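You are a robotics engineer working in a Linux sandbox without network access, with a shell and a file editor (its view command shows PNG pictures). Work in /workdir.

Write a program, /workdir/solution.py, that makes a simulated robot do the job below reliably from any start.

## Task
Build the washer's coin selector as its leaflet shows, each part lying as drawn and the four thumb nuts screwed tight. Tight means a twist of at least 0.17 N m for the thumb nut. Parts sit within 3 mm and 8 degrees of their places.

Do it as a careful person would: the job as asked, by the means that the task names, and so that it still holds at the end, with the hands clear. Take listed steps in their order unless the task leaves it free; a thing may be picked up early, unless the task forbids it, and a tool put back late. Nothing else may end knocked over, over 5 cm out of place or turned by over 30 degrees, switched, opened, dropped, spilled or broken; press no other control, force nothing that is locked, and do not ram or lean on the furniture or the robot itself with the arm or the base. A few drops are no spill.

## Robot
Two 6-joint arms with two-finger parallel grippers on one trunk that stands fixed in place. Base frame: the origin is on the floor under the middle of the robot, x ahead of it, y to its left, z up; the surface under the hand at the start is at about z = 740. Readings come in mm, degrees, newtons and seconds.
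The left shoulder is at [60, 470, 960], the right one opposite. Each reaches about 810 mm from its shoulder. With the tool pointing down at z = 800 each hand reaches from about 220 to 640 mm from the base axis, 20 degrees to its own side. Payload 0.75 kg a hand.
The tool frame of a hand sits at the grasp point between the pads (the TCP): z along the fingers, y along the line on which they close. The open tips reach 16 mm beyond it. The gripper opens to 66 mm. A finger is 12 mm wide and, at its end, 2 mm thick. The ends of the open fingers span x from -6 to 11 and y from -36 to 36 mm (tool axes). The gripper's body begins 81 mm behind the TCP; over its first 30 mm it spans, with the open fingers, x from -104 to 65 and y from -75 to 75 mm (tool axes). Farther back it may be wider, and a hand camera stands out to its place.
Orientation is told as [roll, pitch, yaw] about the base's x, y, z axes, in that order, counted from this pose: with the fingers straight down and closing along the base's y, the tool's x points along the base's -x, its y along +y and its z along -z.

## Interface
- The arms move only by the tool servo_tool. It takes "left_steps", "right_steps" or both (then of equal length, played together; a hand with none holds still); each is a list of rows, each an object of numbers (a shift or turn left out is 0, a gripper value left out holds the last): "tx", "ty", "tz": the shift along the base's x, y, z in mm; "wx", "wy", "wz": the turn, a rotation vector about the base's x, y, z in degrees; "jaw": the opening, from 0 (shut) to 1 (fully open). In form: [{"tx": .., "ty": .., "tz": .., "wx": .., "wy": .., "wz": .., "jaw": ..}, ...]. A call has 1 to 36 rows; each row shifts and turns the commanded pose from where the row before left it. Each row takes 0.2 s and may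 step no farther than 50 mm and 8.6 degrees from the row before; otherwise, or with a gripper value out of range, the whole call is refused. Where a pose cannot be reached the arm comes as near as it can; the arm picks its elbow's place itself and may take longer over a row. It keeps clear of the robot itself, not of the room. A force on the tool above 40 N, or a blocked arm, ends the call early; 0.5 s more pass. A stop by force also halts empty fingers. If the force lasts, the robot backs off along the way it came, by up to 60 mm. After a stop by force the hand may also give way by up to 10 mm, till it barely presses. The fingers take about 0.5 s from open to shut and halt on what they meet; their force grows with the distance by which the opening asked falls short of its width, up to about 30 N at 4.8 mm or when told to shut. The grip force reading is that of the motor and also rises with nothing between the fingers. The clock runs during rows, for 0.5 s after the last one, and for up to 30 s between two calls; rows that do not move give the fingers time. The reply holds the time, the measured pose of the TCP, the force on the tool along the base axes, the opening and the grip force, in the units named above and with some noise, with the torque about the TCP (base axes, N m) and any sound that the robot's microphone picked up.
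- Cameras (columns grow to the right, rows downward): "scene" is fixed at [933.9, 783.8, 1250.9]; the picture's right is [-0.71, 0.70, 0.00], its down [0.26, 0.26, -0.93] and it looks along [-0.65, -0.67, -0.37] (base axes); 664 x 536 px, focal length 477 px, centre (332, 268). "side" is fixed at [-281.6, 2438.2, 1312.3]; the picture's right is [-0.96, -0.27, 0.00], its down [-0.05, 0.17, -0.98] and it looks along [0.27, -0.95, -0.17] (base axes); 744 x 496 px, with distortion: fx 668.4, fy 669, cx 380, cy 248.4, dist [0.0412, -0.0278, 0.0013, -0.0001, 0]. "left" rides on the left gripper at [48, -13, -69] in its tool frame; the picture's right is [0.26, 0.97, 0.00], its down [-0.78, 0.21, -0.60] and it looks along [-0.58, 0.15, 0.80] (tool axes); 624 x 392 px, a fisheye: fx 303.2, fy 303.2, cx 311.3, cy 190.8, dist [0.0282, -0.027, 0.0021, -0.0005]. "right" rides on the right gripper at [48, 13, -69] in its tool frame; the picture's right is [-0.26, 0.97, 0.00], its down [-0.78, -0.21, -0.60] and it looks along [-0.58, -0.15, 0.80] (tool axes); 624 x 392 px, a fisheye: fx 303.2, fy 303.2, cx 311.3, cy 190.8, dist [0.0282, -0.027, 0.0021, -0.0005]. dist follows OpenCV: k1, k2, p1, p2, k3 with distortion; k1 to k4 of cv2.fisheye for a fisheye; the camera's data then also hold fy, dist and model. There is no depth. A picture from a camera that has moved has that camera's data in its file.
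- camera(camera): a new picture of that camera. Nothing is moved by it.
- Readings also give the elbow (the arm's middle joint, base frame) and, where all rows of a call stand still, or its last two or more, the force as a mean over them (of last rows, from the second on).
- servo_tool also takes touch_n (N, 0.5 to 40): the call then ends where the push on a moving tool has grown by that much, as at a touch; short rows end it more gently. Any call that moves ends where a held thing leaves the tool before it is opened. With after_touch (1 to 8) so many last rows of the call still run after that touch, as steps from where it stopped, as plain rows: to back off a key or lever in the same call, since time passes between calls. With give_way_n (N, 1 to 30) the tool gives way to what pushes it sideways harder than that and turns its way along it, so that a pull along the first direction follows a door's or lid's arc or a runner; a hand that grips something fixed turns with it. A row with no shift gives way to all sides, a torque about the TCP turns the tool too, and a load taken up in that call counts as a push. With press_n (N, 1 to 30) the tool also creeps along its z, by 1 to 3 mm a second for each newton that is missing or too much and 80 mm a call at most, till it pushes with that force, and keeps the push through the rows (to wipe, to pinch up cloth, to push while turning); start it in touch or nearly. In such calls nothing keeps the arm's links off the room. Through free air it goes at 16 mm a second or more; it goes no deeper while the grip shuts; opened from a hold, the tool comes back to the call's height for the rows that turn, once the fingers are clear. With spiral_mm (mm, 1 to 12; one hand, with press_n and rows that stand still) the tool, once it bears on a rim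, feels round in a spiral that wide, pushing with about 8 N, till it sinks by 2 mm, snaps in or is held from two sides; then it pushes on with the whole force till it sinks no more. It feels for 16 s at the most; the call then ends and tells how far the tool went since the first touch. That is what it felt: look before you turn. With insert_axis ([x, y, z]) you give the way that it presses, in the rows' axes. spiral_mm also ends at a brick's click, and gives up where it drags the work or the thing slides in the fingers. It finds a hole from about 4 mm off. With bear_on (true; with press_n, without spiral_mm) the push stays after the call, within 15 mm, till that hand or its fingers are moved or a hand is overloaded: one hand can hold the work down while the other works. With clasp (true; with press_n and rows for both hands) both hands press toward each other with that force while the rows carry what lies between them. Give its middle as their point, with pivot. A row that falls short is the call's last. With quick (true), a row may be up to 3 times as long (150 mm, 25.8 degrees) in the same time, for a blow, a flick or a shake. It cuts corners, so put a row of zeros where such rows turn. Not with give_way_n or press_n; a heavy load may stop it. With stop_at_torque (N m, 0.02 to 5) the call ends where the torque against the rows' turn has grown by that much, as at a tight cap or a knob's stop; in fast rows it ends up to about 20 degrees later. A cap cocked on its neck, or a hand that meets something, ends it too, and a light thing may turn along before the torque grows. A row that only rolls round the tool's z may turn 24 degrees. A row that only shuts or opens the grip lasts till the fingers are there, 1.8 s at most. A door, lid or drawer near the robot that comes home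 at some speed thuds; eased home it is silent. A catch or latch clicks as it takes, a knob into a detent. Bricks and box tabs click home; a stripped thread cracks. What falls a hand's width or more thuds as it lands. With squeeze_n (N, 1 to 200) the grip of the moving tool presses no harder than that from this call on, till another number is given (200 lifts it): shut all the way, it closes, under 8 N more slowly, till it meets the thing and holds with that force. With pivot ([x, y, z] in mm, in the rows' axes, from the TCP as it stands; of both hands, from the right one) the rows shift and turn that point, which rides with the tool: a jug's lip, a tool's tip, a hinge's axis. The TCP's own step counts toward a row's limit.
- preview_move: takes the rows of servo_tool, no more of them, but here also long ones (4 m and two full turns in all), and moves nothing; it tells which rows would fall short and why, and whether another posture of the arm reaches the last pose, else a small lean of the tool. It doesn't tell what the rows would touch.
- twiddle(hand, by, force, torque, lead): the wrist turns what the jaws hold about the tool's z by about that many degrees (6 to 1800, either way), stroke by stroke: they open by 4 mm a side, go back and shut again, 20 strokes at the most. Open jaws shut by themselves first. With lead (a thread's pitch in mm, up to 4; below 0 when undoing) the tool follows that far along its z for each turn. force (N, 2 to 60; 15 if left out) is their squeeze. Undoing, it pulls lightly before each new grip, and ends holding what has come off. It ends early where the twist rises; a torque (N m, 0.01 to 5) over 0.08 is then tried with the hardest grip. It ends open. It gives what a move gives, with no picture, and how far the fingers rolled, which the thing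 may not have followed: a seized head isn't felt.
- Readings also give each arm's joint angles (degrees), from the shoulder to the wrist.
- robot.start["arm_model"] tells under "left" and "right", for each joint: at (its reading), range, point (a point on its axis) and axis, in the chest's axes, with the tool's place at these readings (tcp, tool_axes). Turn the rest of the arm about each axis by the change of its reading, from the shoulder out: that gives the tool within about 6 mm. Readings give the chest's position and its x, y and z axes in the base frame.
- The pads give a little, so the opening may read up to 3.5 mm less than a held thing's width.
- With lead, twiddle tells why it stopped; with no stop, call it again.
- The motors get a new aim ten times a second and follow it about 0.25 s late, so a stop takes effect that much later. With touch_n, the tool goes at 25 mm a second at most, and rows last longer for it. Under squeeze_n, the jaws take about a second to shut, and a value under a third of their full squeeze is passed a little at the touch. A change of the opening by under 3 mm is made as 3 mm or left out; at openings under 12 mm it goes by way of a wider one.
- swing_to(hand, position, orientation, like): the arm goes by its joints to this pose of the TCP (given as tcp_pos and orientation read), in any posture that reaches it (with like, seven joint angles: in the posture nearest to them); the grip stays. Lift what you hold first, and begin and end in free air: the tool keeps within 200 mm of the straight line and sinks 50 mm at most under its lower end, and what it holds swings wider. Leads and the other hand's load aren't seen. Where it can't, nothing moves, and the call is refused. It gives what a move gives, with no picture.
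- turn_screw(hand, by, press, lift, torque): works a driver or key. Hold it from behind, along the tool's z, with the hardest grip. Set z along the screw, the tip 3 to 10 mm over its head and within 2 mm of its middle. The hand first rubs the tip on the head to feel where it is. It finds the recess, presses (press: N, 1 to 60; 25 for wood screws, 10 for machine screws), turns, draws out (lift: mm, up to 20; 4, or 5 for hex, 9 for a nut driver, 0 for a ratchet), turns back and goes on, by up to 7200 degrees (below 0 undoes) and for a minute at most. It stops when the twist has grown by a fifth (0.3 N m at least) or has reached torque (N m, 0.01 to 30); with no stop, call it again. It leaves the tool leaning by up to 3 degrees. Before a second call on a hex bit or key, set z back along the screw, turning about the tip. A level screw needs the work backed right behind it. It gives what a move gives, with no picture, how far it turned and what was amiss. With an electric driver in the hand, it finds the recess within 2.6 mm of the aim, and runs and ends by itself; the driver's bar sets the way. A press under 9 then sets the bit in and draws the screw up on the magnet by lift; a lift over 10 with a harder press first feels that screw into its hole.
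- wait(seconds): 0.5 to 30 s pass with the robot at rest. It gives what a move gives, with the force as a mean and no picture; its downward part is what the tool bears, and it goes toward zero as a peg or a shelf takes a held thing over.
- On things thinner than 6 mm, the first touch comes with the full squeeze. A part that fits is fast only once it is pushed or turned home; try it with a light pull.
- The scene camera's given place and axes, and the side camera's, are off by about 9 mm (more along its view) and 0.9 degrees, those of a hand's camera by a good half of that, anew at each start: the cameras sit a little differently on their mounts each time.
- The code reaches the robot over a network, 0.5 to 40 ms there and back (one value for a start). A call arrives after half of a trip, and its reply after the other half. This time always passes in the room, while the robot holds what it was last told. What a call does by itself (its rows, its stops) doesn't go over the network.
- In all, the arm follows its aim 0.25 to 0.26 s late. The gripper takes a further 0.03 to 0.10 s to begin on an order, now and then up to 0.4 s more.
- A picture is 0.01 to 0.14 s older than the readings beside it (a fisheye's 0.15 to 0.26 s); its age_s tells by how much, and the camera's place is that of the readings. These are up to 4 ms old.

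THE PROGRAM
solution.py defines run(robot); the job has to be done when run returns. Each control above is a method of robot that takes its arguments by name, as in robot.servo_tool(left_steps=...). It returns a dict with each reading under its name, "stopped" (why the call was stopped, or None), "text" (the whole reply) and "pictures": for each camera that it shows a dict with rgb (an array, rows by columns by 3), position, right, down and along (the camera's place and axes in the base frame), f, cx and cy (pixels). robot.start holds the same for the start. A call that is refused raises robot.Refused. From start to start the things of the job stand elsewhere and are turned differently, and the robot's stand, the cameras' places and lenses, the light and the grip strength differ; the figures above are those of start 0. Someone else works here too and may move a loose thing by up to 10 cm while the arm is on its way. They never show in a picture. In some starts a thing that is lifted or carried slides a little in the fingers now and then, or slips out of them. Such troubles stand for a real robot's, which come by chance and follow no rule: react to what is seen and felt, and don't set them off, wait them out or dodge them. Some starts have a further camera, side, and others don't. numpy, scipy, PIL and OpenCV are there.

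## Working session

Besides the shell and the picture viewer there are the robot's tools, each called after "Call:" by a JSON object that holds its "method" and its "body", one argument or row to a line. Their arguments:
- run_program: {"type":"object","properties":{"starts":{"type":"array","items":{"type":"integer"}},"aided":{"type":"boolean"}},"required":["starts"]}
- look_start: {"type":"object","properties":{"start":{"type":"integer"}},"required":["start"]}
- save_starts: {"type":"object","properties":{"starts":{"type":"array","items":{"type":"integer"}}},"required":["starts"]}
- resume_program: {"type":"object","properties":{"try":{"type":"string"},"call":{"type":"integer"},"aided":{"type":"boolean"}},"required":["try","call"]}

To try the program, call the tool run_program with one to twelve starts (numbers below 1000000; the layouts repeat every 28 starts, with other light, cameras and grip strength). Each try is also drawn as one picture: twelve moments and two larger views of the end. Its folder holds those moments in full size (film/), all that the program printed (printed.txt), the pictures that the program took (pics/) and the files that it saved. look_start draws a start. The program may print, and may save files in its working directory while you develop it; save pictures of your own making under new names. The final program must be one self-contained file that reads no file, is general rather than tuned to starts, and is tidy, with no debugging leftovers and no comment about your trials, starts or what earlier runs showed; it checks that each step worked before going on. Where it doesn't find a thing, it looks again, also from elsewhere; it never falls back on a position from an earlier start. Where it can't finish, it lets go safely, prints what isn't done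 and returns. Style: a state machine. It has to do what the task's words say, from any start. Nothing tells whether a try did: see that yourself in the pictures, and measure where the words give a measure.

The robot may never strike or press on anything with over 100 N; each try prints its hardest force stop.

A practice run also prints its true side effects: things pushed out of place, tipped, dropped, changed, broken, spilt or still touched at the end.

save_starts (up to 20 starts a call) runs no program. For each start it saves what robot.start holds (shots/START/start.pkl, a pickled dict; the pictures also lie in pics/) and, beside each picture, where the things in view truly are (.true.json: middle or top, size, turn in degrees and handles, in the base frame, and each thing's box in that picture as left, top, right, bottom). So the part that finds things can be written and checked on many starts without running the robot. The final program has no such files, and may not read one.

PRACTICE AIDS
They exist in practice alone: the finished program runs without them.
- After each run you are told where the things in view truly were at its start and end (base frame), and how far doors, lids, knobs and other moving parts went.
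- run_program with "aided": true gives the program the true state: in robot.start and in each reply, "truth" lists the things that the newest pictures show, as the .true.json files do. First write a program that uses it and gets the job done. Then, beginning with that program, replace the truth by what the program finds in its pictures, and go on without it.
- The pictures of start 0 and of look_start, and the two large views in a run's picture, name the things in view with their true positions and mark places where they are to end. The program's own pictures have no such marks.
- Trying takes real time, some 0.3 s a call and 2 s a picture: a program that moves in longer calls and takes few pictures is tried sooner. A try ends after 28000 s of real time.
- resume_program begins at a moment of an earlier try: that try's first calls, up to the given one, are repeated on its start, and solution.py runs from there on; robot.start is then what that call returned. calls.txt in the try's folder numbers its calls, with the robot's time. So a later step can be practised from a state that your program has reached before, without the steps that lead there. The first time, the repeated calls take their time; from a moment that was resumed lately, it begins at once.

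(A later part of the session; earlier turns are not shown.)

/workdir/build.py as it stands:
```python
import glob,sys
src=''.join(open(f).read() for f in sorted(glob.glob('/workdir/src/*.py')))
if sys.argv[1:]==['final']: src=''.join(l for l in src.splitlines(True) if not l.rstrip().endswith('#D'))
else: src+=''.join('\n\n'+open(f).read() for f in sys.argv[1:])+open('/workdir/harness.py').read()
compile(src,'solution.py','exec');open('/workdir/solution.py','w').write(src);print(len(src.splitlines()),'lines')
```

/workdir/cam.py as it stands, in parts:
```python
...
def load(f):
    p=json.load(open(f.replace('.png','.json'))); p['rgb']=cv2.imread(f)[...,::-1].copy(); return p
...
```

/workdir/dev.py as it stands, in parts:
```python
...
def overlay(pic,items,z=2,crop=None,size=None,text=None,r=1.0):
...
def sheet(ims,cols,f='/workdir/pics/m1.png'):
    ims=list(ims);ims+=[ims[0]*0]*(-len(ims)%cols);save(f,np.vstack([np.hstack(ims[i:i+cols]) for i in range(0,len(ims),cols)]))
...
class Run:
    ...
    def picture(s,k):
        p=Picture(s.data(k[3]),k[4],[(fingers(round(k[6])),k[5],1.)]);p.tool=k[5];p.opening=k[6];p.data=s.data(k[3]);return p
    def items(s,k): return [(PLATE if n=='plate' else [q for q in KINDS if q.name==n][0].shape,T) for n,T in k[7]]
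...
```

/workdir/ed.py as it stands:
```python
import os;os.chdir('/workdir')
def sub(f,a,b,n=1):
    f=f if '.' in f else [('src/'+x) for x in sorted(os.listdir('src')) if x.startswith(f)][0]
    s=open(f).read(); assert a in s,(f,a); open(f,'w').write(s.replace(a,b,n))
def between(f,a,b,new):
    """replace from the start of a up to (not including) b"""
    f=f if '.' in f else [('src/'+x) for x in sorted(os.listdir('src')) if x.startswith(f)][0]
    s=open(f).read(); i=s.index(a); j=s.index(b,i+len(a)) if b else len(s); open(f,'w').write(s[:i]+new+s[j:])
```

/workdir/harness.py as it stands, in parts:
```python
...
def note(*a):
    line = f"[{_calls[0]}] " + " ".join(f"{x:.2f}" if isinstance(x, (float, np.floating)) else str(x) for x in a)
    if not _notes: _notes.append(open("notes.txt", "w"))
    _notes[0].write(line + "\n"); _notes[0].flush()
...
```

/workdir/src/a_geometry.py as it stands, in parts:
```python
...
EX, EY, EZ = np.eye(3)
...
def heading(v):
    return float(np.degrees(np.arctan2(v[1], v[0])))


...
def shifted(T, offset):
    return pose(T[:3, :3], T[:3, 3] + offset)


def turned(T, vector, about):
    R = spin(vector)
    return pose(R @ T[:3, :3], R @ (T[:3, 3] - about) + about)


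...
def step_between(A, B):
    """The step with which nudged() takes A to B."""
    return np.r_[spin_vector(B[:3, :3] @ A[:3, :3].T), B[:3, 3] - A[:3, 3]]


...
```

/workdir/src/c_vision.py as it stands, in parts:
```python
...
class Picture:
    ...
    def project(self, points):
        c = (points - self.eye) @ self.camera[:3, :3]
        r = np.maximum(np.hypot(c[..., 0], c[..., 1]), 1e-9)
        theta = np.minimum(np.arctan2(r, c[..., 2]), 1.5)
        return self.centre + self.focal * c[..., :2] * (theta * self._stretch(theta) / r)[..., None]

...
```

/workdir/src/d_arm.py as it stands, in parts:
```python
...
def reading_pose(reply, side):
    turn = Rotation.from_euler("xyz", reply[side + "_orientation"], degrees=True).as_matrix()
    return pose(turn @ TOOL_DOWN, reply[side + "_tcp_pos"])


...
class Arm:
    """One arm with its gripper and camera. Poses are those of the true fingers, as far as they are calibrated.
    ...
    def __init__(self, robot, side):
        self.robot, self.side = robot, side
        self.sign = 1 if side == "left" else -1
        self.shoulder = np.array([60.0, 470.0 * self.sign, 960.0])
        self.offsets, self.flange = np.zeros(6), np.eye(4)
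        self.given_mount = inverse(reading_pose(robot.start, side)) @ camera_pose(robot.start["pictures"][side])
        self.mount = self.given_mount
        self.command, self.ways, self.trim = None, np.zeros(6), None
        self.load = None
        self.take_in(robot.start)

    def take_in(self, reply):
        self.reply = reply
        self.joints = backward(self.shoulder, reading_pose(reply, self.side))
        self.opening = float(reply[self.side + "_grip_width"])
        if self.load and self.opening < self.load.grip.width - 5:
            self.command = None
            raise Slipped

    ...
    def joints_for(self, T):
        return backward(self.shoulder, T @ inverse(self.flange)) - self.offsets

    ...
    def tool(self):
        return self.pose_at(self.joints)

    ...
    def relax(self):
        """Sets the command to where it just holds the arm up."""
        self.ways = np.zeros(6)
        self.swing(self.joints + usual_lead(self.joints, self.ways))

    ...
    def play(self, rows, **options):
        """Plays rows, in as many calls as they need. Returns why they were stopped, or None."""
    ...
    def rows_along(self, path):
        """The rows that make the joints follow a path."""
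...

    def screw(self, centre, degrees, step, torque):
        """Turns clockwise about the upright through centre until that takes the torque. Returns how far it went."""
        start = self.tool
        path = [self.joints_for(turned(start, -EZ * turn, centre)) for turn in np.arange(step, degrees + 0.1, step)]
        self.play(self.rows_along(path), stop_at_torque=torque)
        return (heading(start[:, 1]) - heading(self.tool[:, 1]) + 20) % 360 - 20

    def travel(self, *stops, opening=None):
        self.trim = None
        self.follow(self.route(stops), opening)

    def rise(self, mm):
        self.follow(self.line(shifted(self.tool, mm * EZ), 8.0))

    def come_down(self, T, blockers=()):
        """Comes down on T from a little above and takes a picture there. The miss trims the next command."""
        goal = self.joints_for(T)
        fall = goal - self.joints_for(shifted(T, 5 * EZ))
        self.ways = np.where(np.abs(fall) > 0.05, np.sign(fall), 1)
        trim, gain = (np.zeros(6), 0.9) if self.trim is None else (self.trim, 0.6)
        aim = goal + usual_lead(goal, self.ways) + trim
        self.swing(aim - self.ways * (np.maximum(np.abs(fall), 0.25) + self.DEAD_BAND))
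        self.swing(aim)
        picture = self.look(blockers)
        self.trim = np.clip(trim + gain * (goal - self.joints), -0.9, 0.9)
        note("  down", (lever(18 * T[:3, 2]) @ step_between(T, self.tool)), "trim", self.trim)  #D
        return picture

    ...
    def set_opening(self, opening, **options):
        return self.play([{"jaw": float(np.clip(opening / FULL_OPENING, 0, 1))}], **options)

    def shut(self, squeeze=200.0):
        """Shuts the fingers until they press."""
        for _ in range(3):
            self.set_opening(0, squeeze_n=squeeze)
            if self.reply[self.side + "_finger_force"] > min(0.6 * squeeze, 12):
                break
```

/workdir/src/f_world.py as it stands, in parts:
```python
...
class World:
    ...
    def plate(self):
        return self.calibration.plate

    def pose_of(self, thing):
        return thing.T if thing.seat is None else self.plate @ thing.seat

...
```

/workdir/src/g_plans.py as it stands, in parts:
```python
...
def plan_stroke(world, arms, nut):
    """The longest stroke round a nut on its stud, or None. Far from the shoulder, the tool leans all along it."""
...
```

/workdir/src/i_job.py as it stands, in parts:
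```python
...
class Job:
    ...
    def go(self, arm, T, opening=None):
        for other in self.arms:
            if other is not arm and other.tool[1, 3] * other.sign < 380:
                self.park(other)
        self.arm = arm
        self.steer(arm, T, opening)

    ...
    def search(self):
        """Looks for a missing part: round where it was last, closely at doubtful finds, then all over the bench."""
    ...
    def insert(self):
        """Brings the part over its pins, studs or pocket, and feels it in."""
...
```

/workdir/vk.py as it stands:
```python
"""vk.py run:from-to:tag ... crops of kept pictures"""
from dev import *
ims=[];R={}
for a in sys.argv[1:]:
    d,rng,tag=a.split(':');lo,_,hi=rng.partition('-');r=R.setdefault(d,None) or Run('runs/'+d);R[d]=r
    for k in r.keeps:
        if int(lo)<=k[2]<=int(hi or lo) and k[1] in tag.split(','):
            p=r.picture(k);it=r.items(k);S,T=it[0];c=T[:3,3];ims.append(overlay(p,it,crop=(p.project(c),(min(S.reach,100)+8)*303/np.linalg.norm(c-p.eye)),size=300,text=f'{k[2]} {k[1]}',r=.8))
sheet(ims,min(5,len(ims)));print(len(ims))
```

```bash
cd /workdir && for d in runs/020_start* runs/019* runs/018*; do echo $d $(grep " grip " $d/notes.txt | awk '{print $6}' | head -12); done; python3 - <<'EOF'
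import pickle,glob
for d in sorted(glob.glob('/workdir/runs/01[1-6]*')):
    try: L=pickle.load(open(d+'/log.pkl','rb'))
    except Exception as e: continue
    try:
        f=[max(e[3].get('left_finger_force',0),e[3].get('right_finger_force',0)) for e in L if e[0]=='servo_tool']
        print(d,max(f))
    except Exception as e: print(d,'?')
EOF
python3 vk.py 026_start27:568-701:nut
```

```text
runs/020_start13 31.30 30.90 31.20 31.70 31.10 31.00 30.90 31.10 31.00 30.90 30.90 31.10
runs/020_start16 21.70 21.90 22.30 22.10 22.00 22.00 22.30 21.90 22.20
runs/020_start19 32.90 33.10 33.20 33.40 33.10 32.90 33.50 32.50 32.60 33.20 32.50 32.30
runs/020_start27 22.20 22.50 22.00 22.40 22.10 22.20 22.30 22.20 21.90 22.30 22.30 22.00
runs/020_start5 33.30 32.50 33.60 33.10 33.30 32.60 33.00 33.60 32.80 32.80 33.40 33.10
runs/019_start13 31.60 31.60 31.60 31.50 31.30 31.20 30.80 31.00 30.90
runs/019_start16 21.80 22.20 21.80 21.90 21.90 22.60 22.40
runs/019_start27 22.50 21.40 22.60 21.60 22.20
runs/018_start13 30.80 31.30 30.60 31.10 31.60 31.40 31.20 31.50 31.50 30.90 21.90 22.90
runs/018_start16 22.20 22.30 21.40 22.00 21.80 21.90 22.30 21.80 21.70 21.80 22.20 22.10
/workdir/runs/011_start25 32.7
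/workdir/runs/012_start23 33.9
/workdir/runs/012_start25 32.8
/workdir/runs/013_start25 0.2
/workdir/runs/014_start23 32.9
/workdir/runs/015_start25 0.3
/workdir/runs/016_start25 0.2
21
```

View /workdir/pics/m1.png

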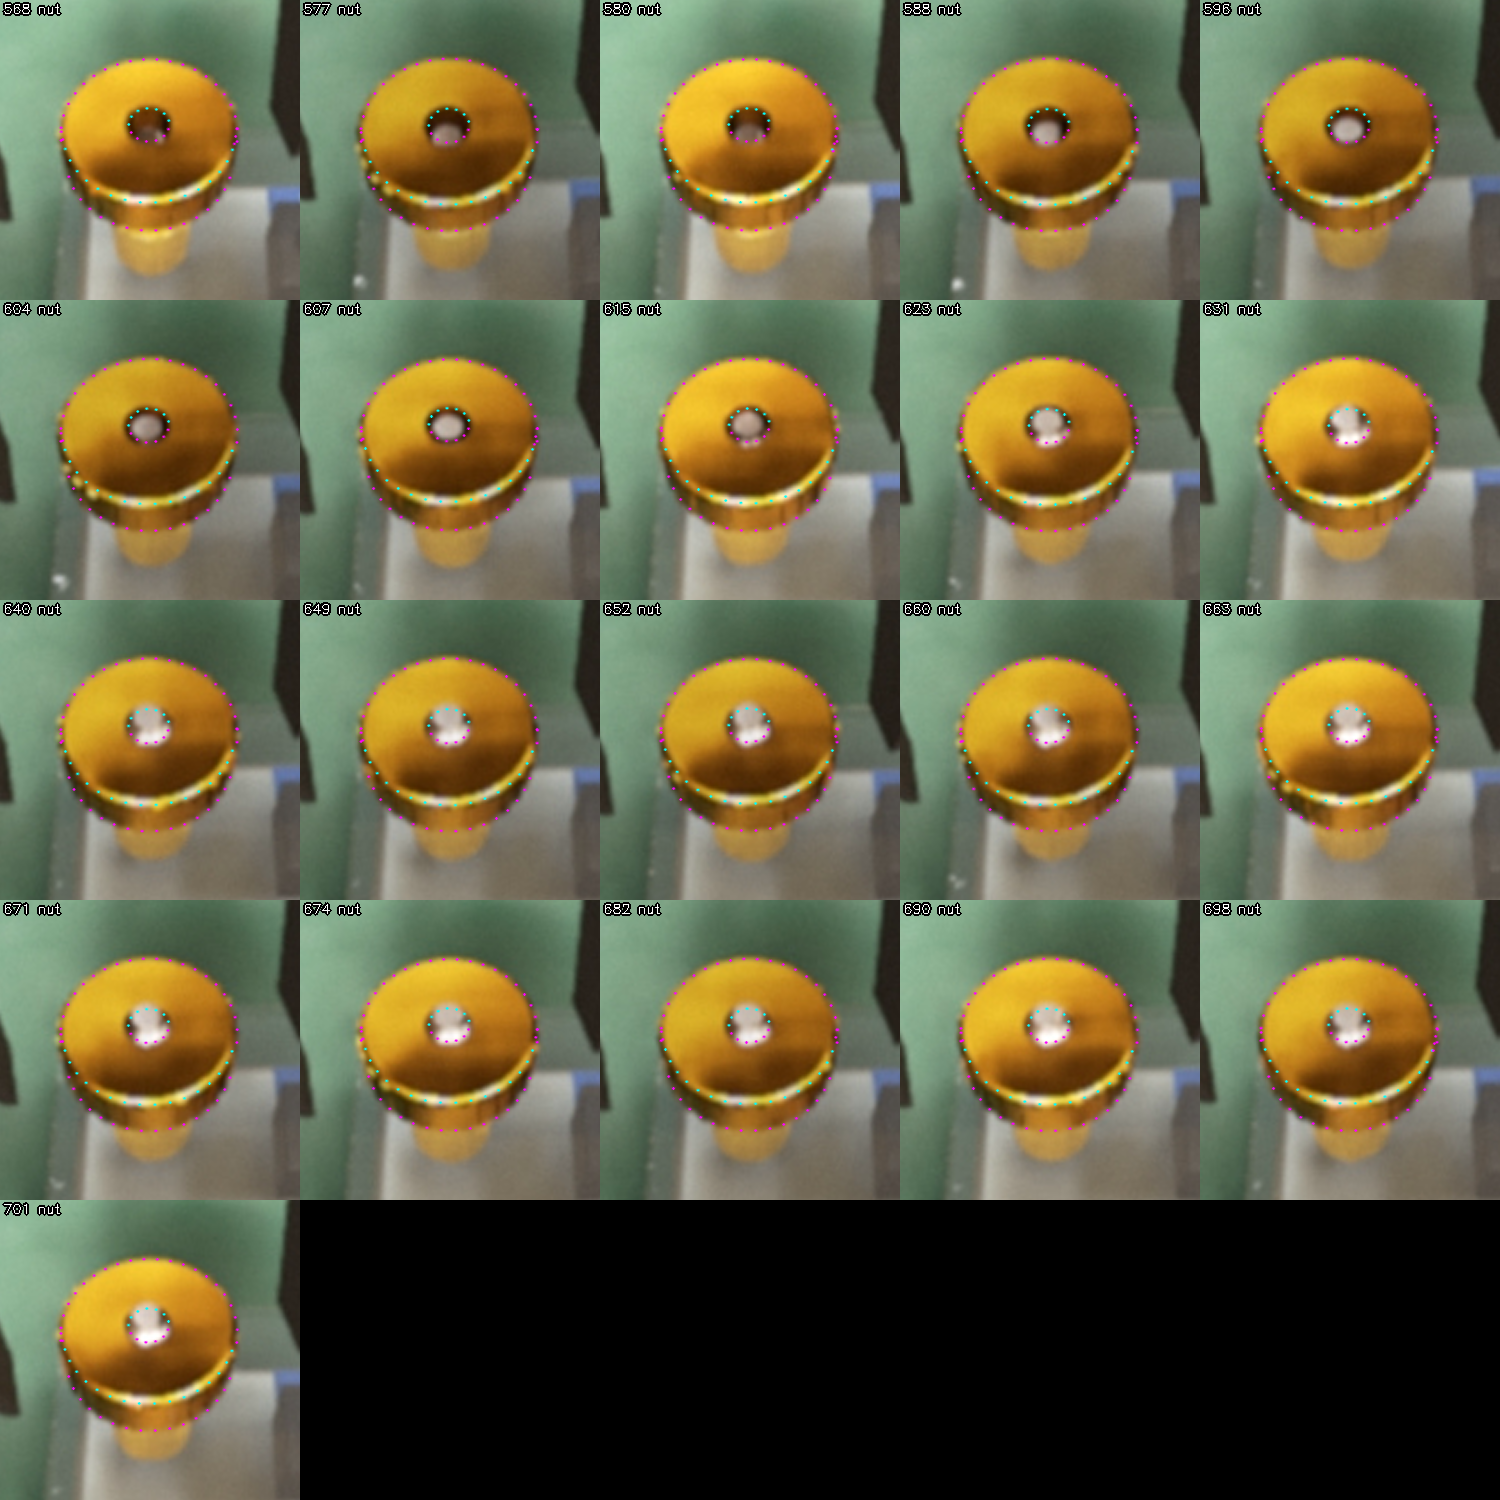

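```bash
cd /workdir && grep -n "grip \|== grasp" runs/018_start13/notes.txt | cut -c1-70 | tail -22; python3 - <<'EOF'
from dev import *
for d in ('018_start13','020_start27','020_start19'):
    r=Run('runs/'+d); out=[]
    for n,(name,_,k,q) in r.calls.items():
        if name=='servo_tool':
            s='left' if 'left_steps' in k else 'right'
            if q[s+'_finger_force']>5 and (not out or abs(out[-1][2]-q[s+'_finger_force'])>3 or out[-1][1]!=s[0]): out.append((n,s[0],q[s+'_finger_force'],q[s+'_grip_width']))
    print(d,out[:40])
EOF
```

```text
1003:[1328]   grip 6.80 of 8 31.30 [-0.08  0.05 -0.02 -0.98 -0.92  0.2
1034:[1361] == grasp cradle right
1039:[1370]   grip 23.80 of 25 30.70 [ 0.14  0.09 -0.16 -0.04 -0.61 -1
1049:[1382] == grasp cradle left
1056:[1395]   grip 34.70 of 36 30.90 [ 0.29  0.11  0.01  0.92  1.79 -0
1158:[1526] == grasp cradle left
1163:[1535]   grip 35.00 of 36 31.10 [-0.05 -0.09 -0.1   0.31  0.02 -0
1268:[1662] == grasp spacer left
1274:[1673]   grip 12.90 of 14 31.00 [ 0.07  0.12  0.1  -0.21  0.48 -0
1305:[1704] == grasp spacer left
1311:[1715]   grip 11.90 of 14 31.30 [-0.06  0.07  0.01 -0.68  0.29 -0
1344:[1750] == grasp spacer left
1348:[1757]   grip 12.90 of 14 31.20 [-0.12 -0.11  0.27  0.28  0.81 -0
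1396:[1814] == grasp spacer left
1404:[1824] == grasp spacer left
1409:[1833]   grip 11.90 of 14 30.80 [ 0.18 -0.45  0.57  5.33  7.52 -0
1446:[1872] == grasp cover left
1451:[1881]   grip 13.60 of 12 31.10 [ 0.01  0.    0.1  -0.2   0.3  -0
1456:[1885] == grasp cover left
1461:[1894]   grip 13.30 of 12 31.00 [-0.2  -0.01  0.    0.04 -0.11 -0
1568:[2034] == grasp cover left
1573:[2043]   grip 13.30 of 12 30.90 [ 0.3   0.5   0.19 -1.23  1.12 -2
018_start13 [(82, 'r', 30.8, 16.7), (197, 'l', 30.6, 11.2), (467, 'r', 31.6, 12.9), (518, 'l', 31.4, 14.6), (845, 'r', 31.5, 14.3), (863, 'l', 31.5, 14.6), (903, 'r', 30.9, 22.8), (1043, 'l', 21.9, 0.0), (1089, 'l', 31.0, 22.8), (1108, 'l', 24.9, 0.0), (1127, 'l', 30.7, 22.8), (1262, 'r', 31.4, 15.3), (1328, 'l', 31.3, 6.8), (1370, 'r', 30.7, 23.8), (1395, 'l', 30.9, 34.7)]
020_start27 [(78, 'r', 22.2, 17.0), (311, 'l', 21.9, 57.0), (401, 'r', 22.0, 12.8), (432, 'l', 22.2, 12.8), (453, 'r', 21.5, 12.8), (480, 'l', 21.2, 13.4)]
020_start19 [(86, 'r', 32.9, 16.7), (386, 'l', 33.2, 12.7), (413, 'r', 32.5, 12.1), (443, 'l', 32.3, 12.2), (493, 'r', 33.2, 12.5), (518, 'l', 33.0, 13.3)]
```

```bash
cd /workdir
cat > x.py <<'EOF'
LIMIT=564+170
RESUME=('026_start27',564)
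def resumed(job, robot):
    world = job.world
    thing=job.thing; job.stroke=plan_stroke(world,job.arms,thing); arm=job.stroke.arm; job.height=2; job.turns=0
    arm.take_in(robot.start); arm.command=None; arm.relax(); arm.rise(15)
    def tell(*tag):
        r=arm.reply; s=arm.side; c=world.pose_of(thing)[:3,3]
        note(*tag, "tq", r[s+"_wrist_torque"][2], "about nut", r[s+"_wrist_torque"][2]+np.cross((arm.tool[:3,3]-c)/1000,r[s+"_force"])[2], "F", r[s+"_force"], "open", arm.opening)
    def truth():
        r=robot.camera(camera=arm.side); c=(world.plate@thing.seat)[:3,3]
        for t in r.get("truth",[]):
            if "nut" in t["name"] and np.linalg.norm(np.array(t["centre"])[:2]-c[:2])<15: note("   TRUE",t["centre"],t["yaw"],t["tilt"],t["foot_top_z"])
    def grip(dz=0.0, x=3.3, turn=-120):
        c=world.pose_of(thing)[:3,3]
        T=turned(world.plate@job.stroke.tool, turn*EZ, c); T=shifted(T,(1+dz)*EZ+(3.3-x)*T[:3,0])
        job.go(arm,shifted(T,14*EZ),42)
        for _ in range(2): job.come_down(T)
        arm.shut(); tell("shut", step_between(T,arm.tool)[3:]); return c
    for dz,step,tq in ((0,1,.14),(0,4,.16),(-2.5,1,.16),(-2.5,4,.18),(2.5,1,.14)):
        c=grip(dz)
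        went=arm.screw(c,40,step,tq); tell("try",dz,step,tq,went); truth()
        arm.set_opening(42)
    c=grip(-2)
    for k in range(18):
        arm.screw(c,2.5,1.25,3.0); tell("inc")
    truth(); arm.set_opening(42)
    for tq in (0.17,0.3):
        grip(-1.5,1.5); arm.set_opening(34)
        r=robot.twiddle(hand=arm.side,by=90,force=20,torque=tq,lead=1.0); arm.take_in(r); arm.command=None; tell("twiddle"); truth()
        arm.set_opening(42)
    arm.rise(30)
EOF
python3 build.py x.py
```

```text
2176 lines
```

Call:
{"method": "resume_program", "body": {
  "try": "026_start27",
  "call": 705,
  "aided": true
}}

```text
start 27: the program ran to its end; ended at 1280 s after 117 calls; force stops 0; side effects: none; picture: runs/027_start27/film.png
truly, at the start (base frame, mm): long coin ramp middle [396.0, -207.0, 758.0], turned -164.0 degrees; short coin ramp middle [521.0, -389.0, 758.0], turned -32.0 degrees; parting wedge middle [602.0, -231.0, 747.0], turned 23.0 degrees; brake magnet middle [274.0, -98.0, 758.0], turned 48.0 degrees; gauge roller middle [382.0, -412.0, 758.0], turned 34.0 degrees; bounce anvil middle [429.0, -403.0, 758.0], turned -87.0 degrees; coin cradle middle [536.0, 136.0, 758.0], turned 16.0 degrees; return lever middle [321.0, -342.0, 758.0], turned -7.0 degrees; counting switch middle [552.0, -60.0, 758.0], turned 137.0 degrees; selector cover middle [490.0, 275.0, 776.0], turned -90.0 degrees; cover spacer middle [276.0, 104.0, 759.0], turned -80.0 degrees; cover spacer middle [341.0, 48.0, 759.0], turned 52.0 degrees; cover spacer middle [580.0, 314.0, 748.0], turned 81.0 degrees; cover spacer middle [278.0, 336.0, 759.0], turned -150.0 degrees; thumb nut middle [307.0, -24.0, 757.0], turned 89.0 degrees; thumb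 nut middle [333.0, 150.0, 757.0], turned 86.0 degrees
truly, at the end (base frame, mm): long coin ramp middle [463.0, 33.0, 768.0], turned 76.0 degrees; short coin ramp middle [422.0, -38.0, 768.0], turned 107.0 degrees; parting wedge middle [387.0, 1.0, 768.0], turned -89.0 degrees; brake magnet middle [488.0, -6.0, 768.0], turned -100.0 degrees; gauge roller middle [464.0, -34.0, 768.0], turned -102.0 degrees; bounce anvil middle [446.0, -82.0, 768.0], turned -91.0 degrees; coin cradle middle [421.0, 23.0, 768.0], turned -91.0 degrees; return lever middle [427.0, 87.0, 768.0], turned -90.0 degrees; counting switch middle [389.0, -46.0, 768.0], turned -91.0 degrees; selector cover middle [435.0, -1.0, 788.0], turned -90.0 degrees; cover spacer middle [487.0, -84.0, 769.0], turned -62.0 degrees; cover spacer middle [381.0, -83.0, 769.0], turned 138.0 degrees; cover spacer middle [488.0, 82.0, 769.0], turned 25.0 degrees; cover spacer middle [383.0, 83.0, 769.0], turned -143.0 degrees; thumb nut middle [381.0, -83.0, 787.0], turned 27.0 degrees; thumb nut middle [333.0, 150.0, 757.0], turned 86.0 degrees
MB 112 calls 681 real 1277 cpu 3
```

```bash
cd /workdir; cut -c1-330 runs/027_start27/notes.txt | grep -v "  sight\|  down\|  load" | sed 's/  */ /g'; tail -3 runs/026_start27/calls.txt
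```

```text
[574] shut [-0.28 0.53 0.1 ] tq 0.07 about nut 0.08 F [-4.3, -6.3, 3.7] open 23.50
[575] >> servo_tool stopped in row 4 (right hand): the torque grew by the amount asked; the commanded pose is now the measured one
[575] try 0 1 0.14 1.10 tq -0.03 about nut -0.03 F [1.7, 2.4, 1.6] open 23.50
[576] TRUE [381.0, -83.0, 787.0] 30.00 0 [781.0, 794.0]
[586] shut [-0.05 0.7 -1.42] tq -0.06 about nut -0.07 F [1.7, 0.7, 4.0] open 23.50
[587] >> servo_tool stopped in row 10 (right hand): the torque grew by the amount asked; the commanded pose is now the measured one
[587] try 0 4 0.16 32.74 tq -0.01 about nut -0.01 F [-2.0, -3.0, 0.3] open 23.60
[588] TRUE [381.0, -83.0, 787.0] 30.00 0 [781.0, 794.0]
[598] shut [-0.28 0.44 -0.29] tq -0.06 about nut -0.07 F [1.7, 1.2, 5.3] open 23.50
[599] >> servo_tool stopped in row 4 (right hand): the torque grew by the amount asked; the commanded pose is now the measured one
[599] try -2.50 1 0.16 1.00 tq 0.04 about nut 0.05 F [-3.7, -3.9, -0.8] open 23.50
[600] TRUE [381.0, -83.0, 787.0] 30.00 0 [781.0, 794.0]
[610] shut [-0.26 0.82 -1.21] tq -0.04 about nut -0.05 F [2.9, 2.2, 6.4] open 23.50
[611] >> servo_tool stopped in row 10 (right hand): the torque grew by the amount asked; the commanded pose is now the measured one
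[611] try -2.50 4 0.18 34.43 tq 0.01 about nut 0.01 F [-3.0, -3.1, -0.7] open 23.60
[612] TRUE [381.0, -83.0, 787.0] 29.00 0 [781.0, 794.0]
[622] shut [-0.39 0.76 -0.98] tq 0.04 about nut 0.05 F [-4.4, -6.8, 2.0] open 23.50
[623] >> servo_tool stopped in row 4 (right hand): the torque grew by the amount asked; the commanded pose is now the measured one
[623] try 2.50 1 0.14 1.80 tq -0.02 about nut -0.01 F [-3.7, -4.8, -1.7] open 23.50
[624] TRUE [381.0, -83.0, 787.0] 29.00 0 [781.0, 794.0]
[634] shut [-0.76 1.04 -0.69] tq -0.06 about nut -0.07 F [2.6, 3.7, 5.6] open 23.50
[635] inc tq 0.26 about nut 0.28 F [-5.7, -8.2, 3.7] open 23.50
[636] inc tq 0.24 about nut 0.24 F [0.0, -2.9, 3.8] open 23.50
[637] inc tq 0.24 about nut 0.26 F [-4.3, -6.3, 3.4] open 23.50
[638] inc tq 0.24 about nut 0.25 F [-3.8, -5.6, 2.9] open 23.60
[639] inc tq 0.23 about nut 0.25 F [-4.1, -5.7, 3.4] open 23.60
[640] inc tq 0.28 about nut 0.29 F [-3.7, -5.5, 4.3] open 23.60
[641] inc tq 0.28 about nut 0.29 F [-3.7, -5.4, 4.5] open 23.60
[642] inc tq 0.23 about nut 0.24 F [-3.5, -6.2, 2.9] open 23.60
[643] inc tq 0.20 about nut 0.21 F [-2.6, -5.4, 3.9] open 23.80
[644] inc tq 0.21 about nut 0.20 F [1.2, -0.4, 2.8] open 23.80
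[645] inc tq 0.17 about nut 0.17 F [0.4, -0.6, 2.4] open 24.00
[646] inc tq 0.19 about nut 0.19 F [0.6, 0.0, 4.4] open 24.00
[647] inc tq 0.12 about nut 0.12 F [0.8, -0.6, 5.2] open 24.00
[648] inc tq 0.09 about nut 0.09 F [0.2, -1.9, 5.2] open 24.00
[649] inc tq 0.09 about nut 0.08 F [1.2, -0.3, 5.8] open 24.00
[650] inc tq 0.06 about nut 0.06 F [0.5, -1.2, 5.4] open 24.00
[651] inc tq 0.05 about nut 0.05 F [0.2, 0.0, 4.7] open 24.00
[652] inc tq 0.08 about nut 0.08 F [0.6, -0.5, 4.3] open 24.00
[653] TRUE [381.0, -83.0, 787.0] 27.00 0 [781.0, 794.0]
[662] shut [-0.89 0.69 -0.3 ] tq 0.00 about nut 0.01 F [-4.7, -6.4, 3.8] open 23.50
[664] >> twiddle fingers rolled: 5.0 | strokes: 2 | stopped: the twist at the wrist rose to the torque asked for
[664] twiddle tq -0.08 about nut -0.08 F [-0.5, -1.1, 0.4] open 37.40
[665] TRUE [381.0, -83.0, 787.0] 27.00 0 [781.0, 794.0]
[675] shut [-1. 1.2 1.31] tq 0.02 about nut 0.03 F [-4.5, -4.7, 5.5] open 23.50
[677] >> twiddle fingers rolled: 36.0 | strokes: 2 | stopped: the twist at the wrist rose to the torque asked for
[677] twiddle tq -0.02 about nut 0.01 F [-3.9, -5.2, -0.2] open 37.20
[678] TRUE [381.0, -83.0, 787.0] 27.00 0 [781.0, 794.0]
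704 1144.2 s camera
705 1145.1 s servo_tool
706 1146.7 s servo_tool
```

```bash
cd /workdir
python3 - <<'EOF'
from ed import *
between('d','    def screw(','    def travel(','''    def screw(self, start, centre, turns, torque):
        """From the tool's pose `start`, goes through these clockwise turns about the upright through centre.

        Returns the turn reached; it ends early where that takes the torque."""
        path = [self.joints_for(turned(start, -EZ * turn, centre)) for turn in turns]
        self.play(self.rows_along(path), stop_at_torque=torque)
        return (heading(start[:, 1]) - heading(self.tool[:, 1]) + 20) % 360 - 20

    @property
    def twist(self):
        """The torque with which the fingers turn something clockwise about the upright, by the wrist's last motor."""
        axis = reading_pose(self.reply, self.side)[:3, 2]
        return float(axis @ self.reply[self.side + "_wrist_torque"] / axis[2])

''')
sub('d','''    def travel(self, *stops, opening=None):
        self.trim = None
''','''    def travel(self, *stops, opening=None):
        if np.abs(self.joints_for(stops[-1]) - self.trimmed_at).max() > 12:
            self.trim = None
''')
sub('d','''        self.command, self.ways, self.trim = None, np.zeros(6), None
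''','''        self.command, self.ways = None, np.zeros(6)
        self.trim, self.trimmed_at = None, np.zeros(6)
''')
sub('d','''        self.trim = np.clip(trim + gain * (goal - self.joints), -0.9, 0.9)
''','''        self.trim, self.trimmed_at = np.clip(trim + gain * (goal - self.joints), -0.9, 0.9), goal
''')
EOF
python3 - <<'EOF'
import sys; sys.path.insert(0,'/workdir')
import os; os.chdir('/workdir')
from dev import *
# edge-model residuals: z bias per kind in CHECK (seated) and near (lying) pictures
import re,collections
rows=collections.defaultdict(list)
for d in sorted(glob.glob('runs/020_*')):
    kind=None
    for l in open(d+'/notes.txt'):
        m=re.search(r'CHECK (.*?) (\d\.\d+) (\d\.\d+) \[(.*)\]',l)
        if m: rows[m[1]].append((float(m[2]),*[float(x) for x in m[4].split()]))
for k,v in rows.items():
    v=np.array(v); print(k,'score',v[:,0],'dz',v[:,6],'dxy',np.hypot(v[:,4],v[:,5]).round(1))
EOF
```

```text
roller score [0.74 0.77 0.8  0.82 0.76] dz [-0.16 -0.24  0.04  1.48 -0.05] dxy [0.4 0.5 0.5 0.4 0.6]
short ramp score [0.83 0.9  0.83 0.8  0.81] dz [ 0.38  0.62 -0.44 -0.55  0.73] dxy [0.4 0.4 0.4 0.6 0.4]
long ramp score [0.89 0.86 0.64 0.87 0.79] dz [-0.93 -0.99 -1.12 -0.48 -1.01] dxy [0.5 0.2 0.1 0.2 0.5]
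anvil score [0.62 0.51 0.67 0.55 0.93] dz [5.04 6.8  3.65 0.32 3.44] dxy [1.1 1.6 1.8 0.1 0.8]
magnet score [0.65 0.61 0.66 0.51 0.47] dz [-0.17 -0.14  0.56  0.39 -2.34] dxy [0.1 0.8 1.4 0.8 3.9]
wedge score [0.7  0.81 0.69 0.7  0.79] dz [ 3.79 -0.53  1.99 -1.51 -0.4 ] dxy [0.7 0.2 1.  0.6 0.5]
switch score [0.59 0.78 0.76 0.78 0.58] dz [-1.17 -0.43  0.03 -0.9  -0.86] dxy [0.6 0.4 0.3 1.  0.4]
lever score [0.73 0.74 0.79 0.71] dz [-1.39 -0.43 -0.78 -0.86] dxy [0.5 0.1 0.4 0.4]
cradle score [0.72 0.8  0.76 0.79] dz [-1.06 -0.97 -0.82 -1.33] dxy [0.7 0.2 0.3 0.3]
spacer score [0.74 0.65 0.71 0.65 0.69 0.19 0.61 0.69 0.72 0.71 0.66 0.69 0.68 0.72 0.69 0.65] dz [ 0.5  -1.09  0.64  0.05  0.28 -0.94  1.01  0.27  1.06  3.09 -1.46  1.99  1.82  0.32  0.44 -0.19] dxy [0.5 0.5 1.2 0.8 0.3 1.7 0.5 0.4 1.4 1.  0.6 0.3 0.7 0.5 0.2 0.4]
cover score [0.56 0.62] dz [ 0.93 -0.98] dxy [1.1 0.7]
nut score [0.79] dz [4.73] dxy [2.4]
```

```bash
cd /workdir && cat > vq.py <<'EOF'
"""vq.py kind tags runglob... : raw + overlay crops of a kind's kept pictures (first of each tag per run)"""
from dev import *
kind,tags=sys.argv[1],sys.argv[2].split(','); ims=[]; ov=len(sys.argv)>4
for d in sorted(glob.glob('runs/'+sys.argv[3]+'*')):
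    r=Run(d)
    for tag in tags:
        ks=[k for k in r.keeps if k[1]==tag and k[7][0][0]==kind]
        if not ks: ims.append(np.zeros((240,240,3),np.uint8)); continue
        k=ks[-1] if tag!='load' else ks[0];p=r.picture(k);it=r.items(k);S,T=it[0];c=T[:3,3]
        ims.append(overlay(p,it if ov else [],crop=(p.project(c),(S.reach+4)*303/np.linalg.norm(c-p.eye)),size=240,text=f'{d[-2:]} {k[2]} {tag}',r=.7))
n=len(tags); ims=[ims[i*n+j] for j in range(n) for i in range(len(ims)//n)]
sheet(ims,len(ims)//n)
EOF
python3 vq.py anvil seen,near,load,check 020 1
```

```text
(no output)
```

View /workdir/pics/m1.png

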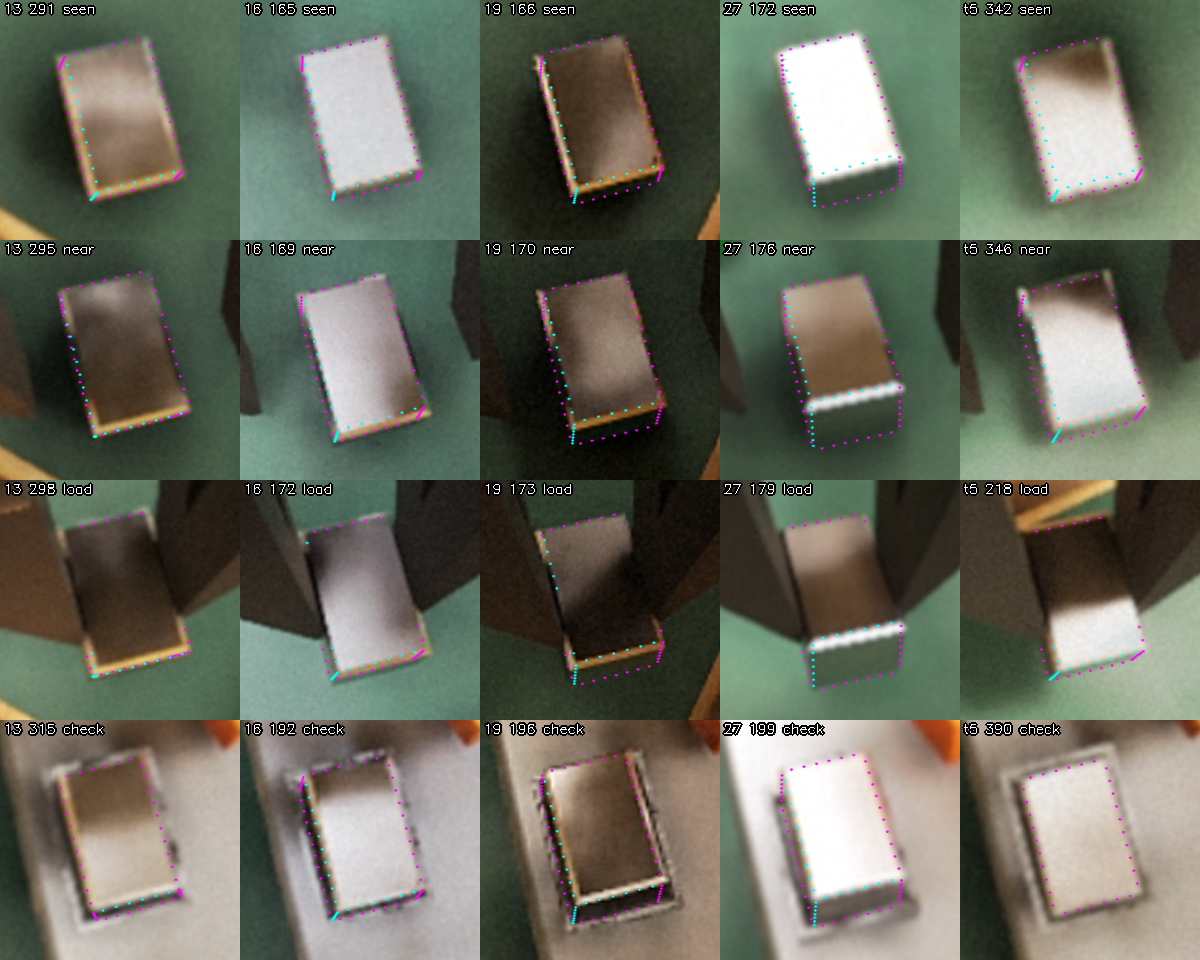

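```bash
cd /workdir && python3 vq.py magnet near,load,check 020 1 && cp pics/m1.png pics/m2.png && python3 vq.py lever seen,check 020 1 && python3 - <<'EOF'
import cv2,numpy as np
a,b=cv2.imread('/workdir/pics/m2.png'),cv2.imread('/workdir/pics/m1.png');cv2.imwrite('/workdir/pics/m1.png',np.vstack([a,b]))
EOF
```

```text
(no output)
```

View /workdir/pics/m1.png

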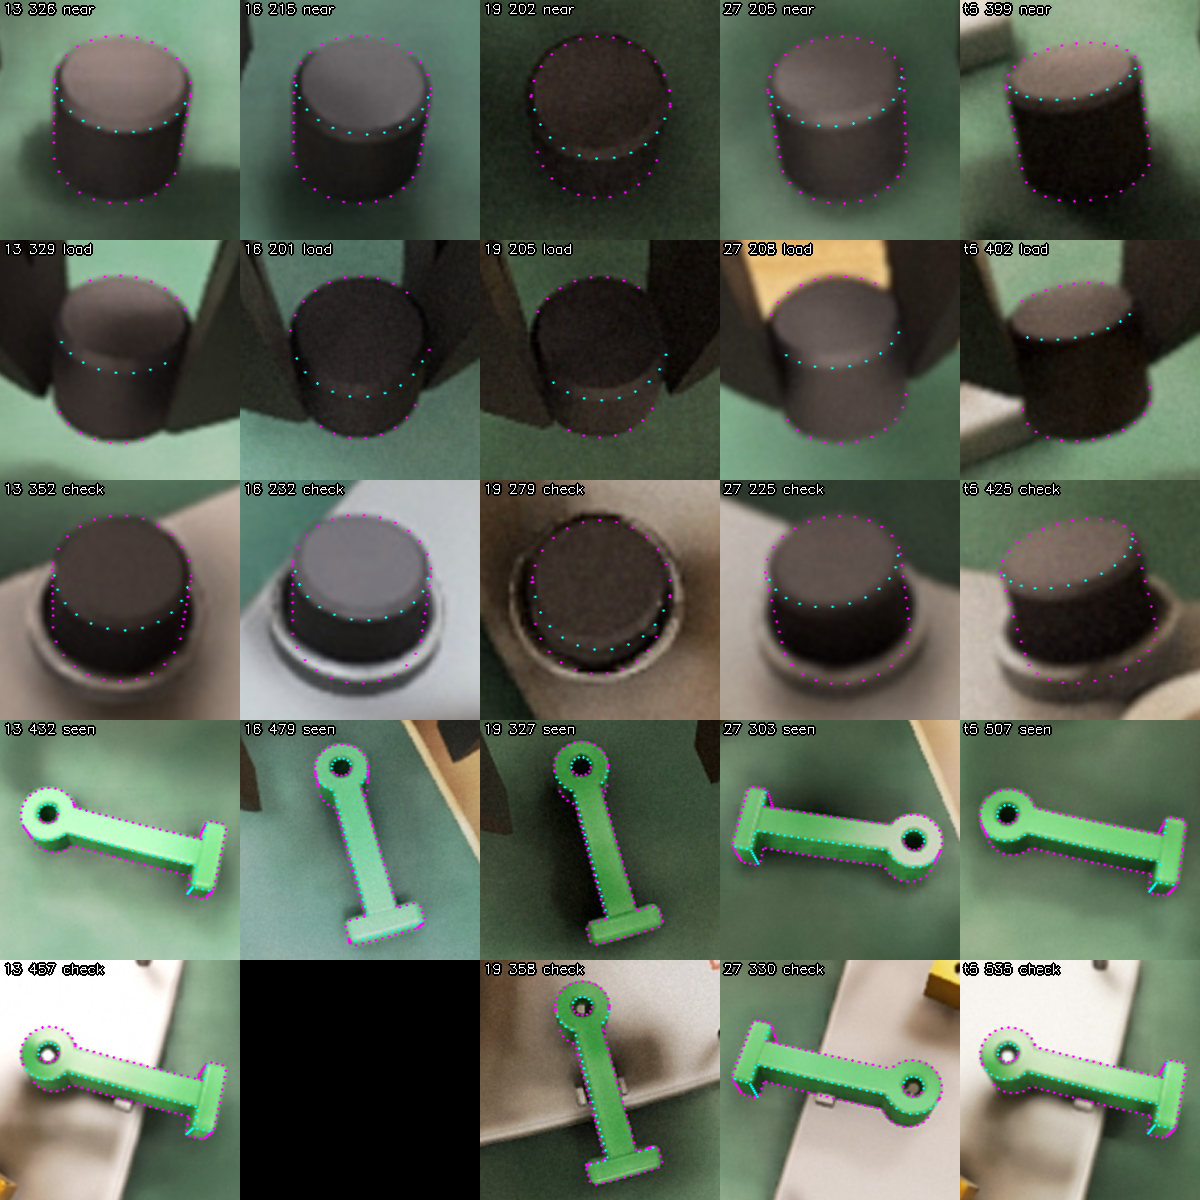

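```bash
cd /workdir && cat t14.py tr.py t15.py
```

```text
"""finder test on the surveys of whole runs: t14.py run_dirs"""
from tr import *
import dev
from multiprocessing import Pool
def pics_of(r,job,calls):
    out=[]
    for n in calls:
        e=r.calls[n]
        if e[0]=='camera':
            arm=job.arms[e[2]['camera']=='right'];out.append(HandPicture(arm,r.data(n),backward(arm.shoulder,camera_pose(e[3]['pic'])@inverse(arm.given_mount)),66.,[(MAT_SLAB,job.world.mat,0.)]))
    return out
def survey_of(d):
    r=Run('runs/'+d);S=pickle.load(open(f'runs/{d}/states.pkl','rb'));n=sorted(S)[1];job,_=load_state(d,n);p=pics_of(r,job,range(1,n+1));job.world.things=[]
    return job.world,p[:16]+p[21:25]+p[30:34]
def one(d):
    dev.note=lambda *a:0
    if d.startswith('017'):
        from sv import Survey
        s=Survey(int(d[9:]));w,pics=s.world,s.pics;w.mat=find_mat(pics);w.leaflet=find_leaflet(w.mat,[pics[i] for i in(-8,-7,-4,-3)])
        for p in pics: p.blockers.append((MAT_SLAB,w.mat,0))
    else: w,pics=survey_of(d)
    t0=time.time();odd=take_stock(w,pics);line=[];T=truth(int(d.split('start')[1]))
    for th in w.things:
        ts=[t for t in T if NAMES[t['name']] is th.kind];t=min(ts,key=lambda t:np.linalg.norm(th.T[:3,3]-t['centre']));e=th.T[:3,3]-t['centre'];tilt=angle(th.T[:3,2],EZ)
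        if th.kind is NUT and np.linalg.norm(e)>30 and th.score>.6: continue
        bad=np.linalg.norm(e[:2])>14 or abs(min(tilt,180-tilt)-t['tilt'])>8
        if bad or th.score<.6: line.append(f"{'!!' if bad else ''}{th.kind.name} {th.score:.2f} d{e.round()} T{tilt:.0f}/{t['tilt']:.0f}")
    return f'{d}: {len(w.things)} odd {len(odd)} {time.time()-t0:.0f}s MISSING {[k.name for k in KINDS if w.missing(k)]} '+' | '.join(line)
if __name__=='__main__':
    with Pool(2) as P: print('\n'.join(P.map(one,[os.path.basename(d) for a in sys.argv[1:] for d in sorted(glob.glob('runs/'+a+'*'))],1)))
from dev import *
NAMES={'long coin ramp':LONG_RAMP,'short coin ramp':SHORT_RAMP,'parting wedge':PARTING_WEDGE,'brake magnet':MAGNET,'gauge roller':ROLLER,'cover spacer':SPACER,'bounce anvil':ANVIL,'thumb nut':NUT,'coin cradle':CRADLE,'return lever':LEVER,'counting switch':SWITCH,'selector cover':COVER}
def truth(s):
    T={}
    for f in glob.glob(f'/workdir/shots/{s%28}/pics/*.true.json'):
        for t in json.load(open(f))['things']: T[(t['name'],tuple(t['centre']))]=t
    return list(T.values())
def mkworld(s):
    r=Still(s);arms=[Arm(r,h) for h in('left','right')];w=World(Calibration(arms))
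    for t in truth(s):
        th=Thing(NAMES[t['name']],pose(spin(EZ*t['yaw']),t['centre']));th.tilt=t['tilt'];w.things.append(th)
    c=[t for t in w.things if t.kind is COVER][0].T[:3,3];w.calibration.plate=pose(spin(-90*EZ),[c[0]-50,c[1]-275,761])
    return w,arms
"""why is a part not found: t15.py run kindname"""
from t14 import *
d=sys.argv[1];k=[k for k in KINDS if k.name==sys.argv[2]][0];dev.note=lambda *a:0
if d.startswith('017'):
    from sv import Survey
    s=Survey(int(d[9:]));w,pics=s.world,s.pics;w.mat=find_mat(pics);w.leaflet=find_leaflet(w.mat,[pics[i] for i in(-8,-7,-4,-3)])
    for p in pics: p.blockers.append((MAT_SLAB,w.mat,0))
else: w,pics=survey_of(d)
places=odd_places(*odd_map(w,pics));ims=[]
for t in truth(int(d.split('start')[1])):
    if NAMES[t['name']] is k:
        pl=min(places,key=lambda p:np.linalg.norm(p-t['centre']));v=best_views(pics,pl,3);print(t['centre'],'place',pl,len(v),'wall',w.wall_gap(pl))
        if not v: continue
        th=recognise(w,k,v,pl);print(' score',th.score,th.T[:3,3],angle(th.T[:3,2],EZ))
        for p in v:
            f=refit(w,k,p,th.T,8);print('   ',round(f.score,2),round(f.weakest,2),round(likeness(k,p,f),2),np.linalg.norm(p.eye-pl).round());ims.append(overlay(p,[(k.shape,f.T)],crop=(p.project(pl),40),size=260,r=.7))
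sheet(ims,min(6,len(ims)),'pics/m%s.png'%(sys.argv[3:]or['1'])[0])
```

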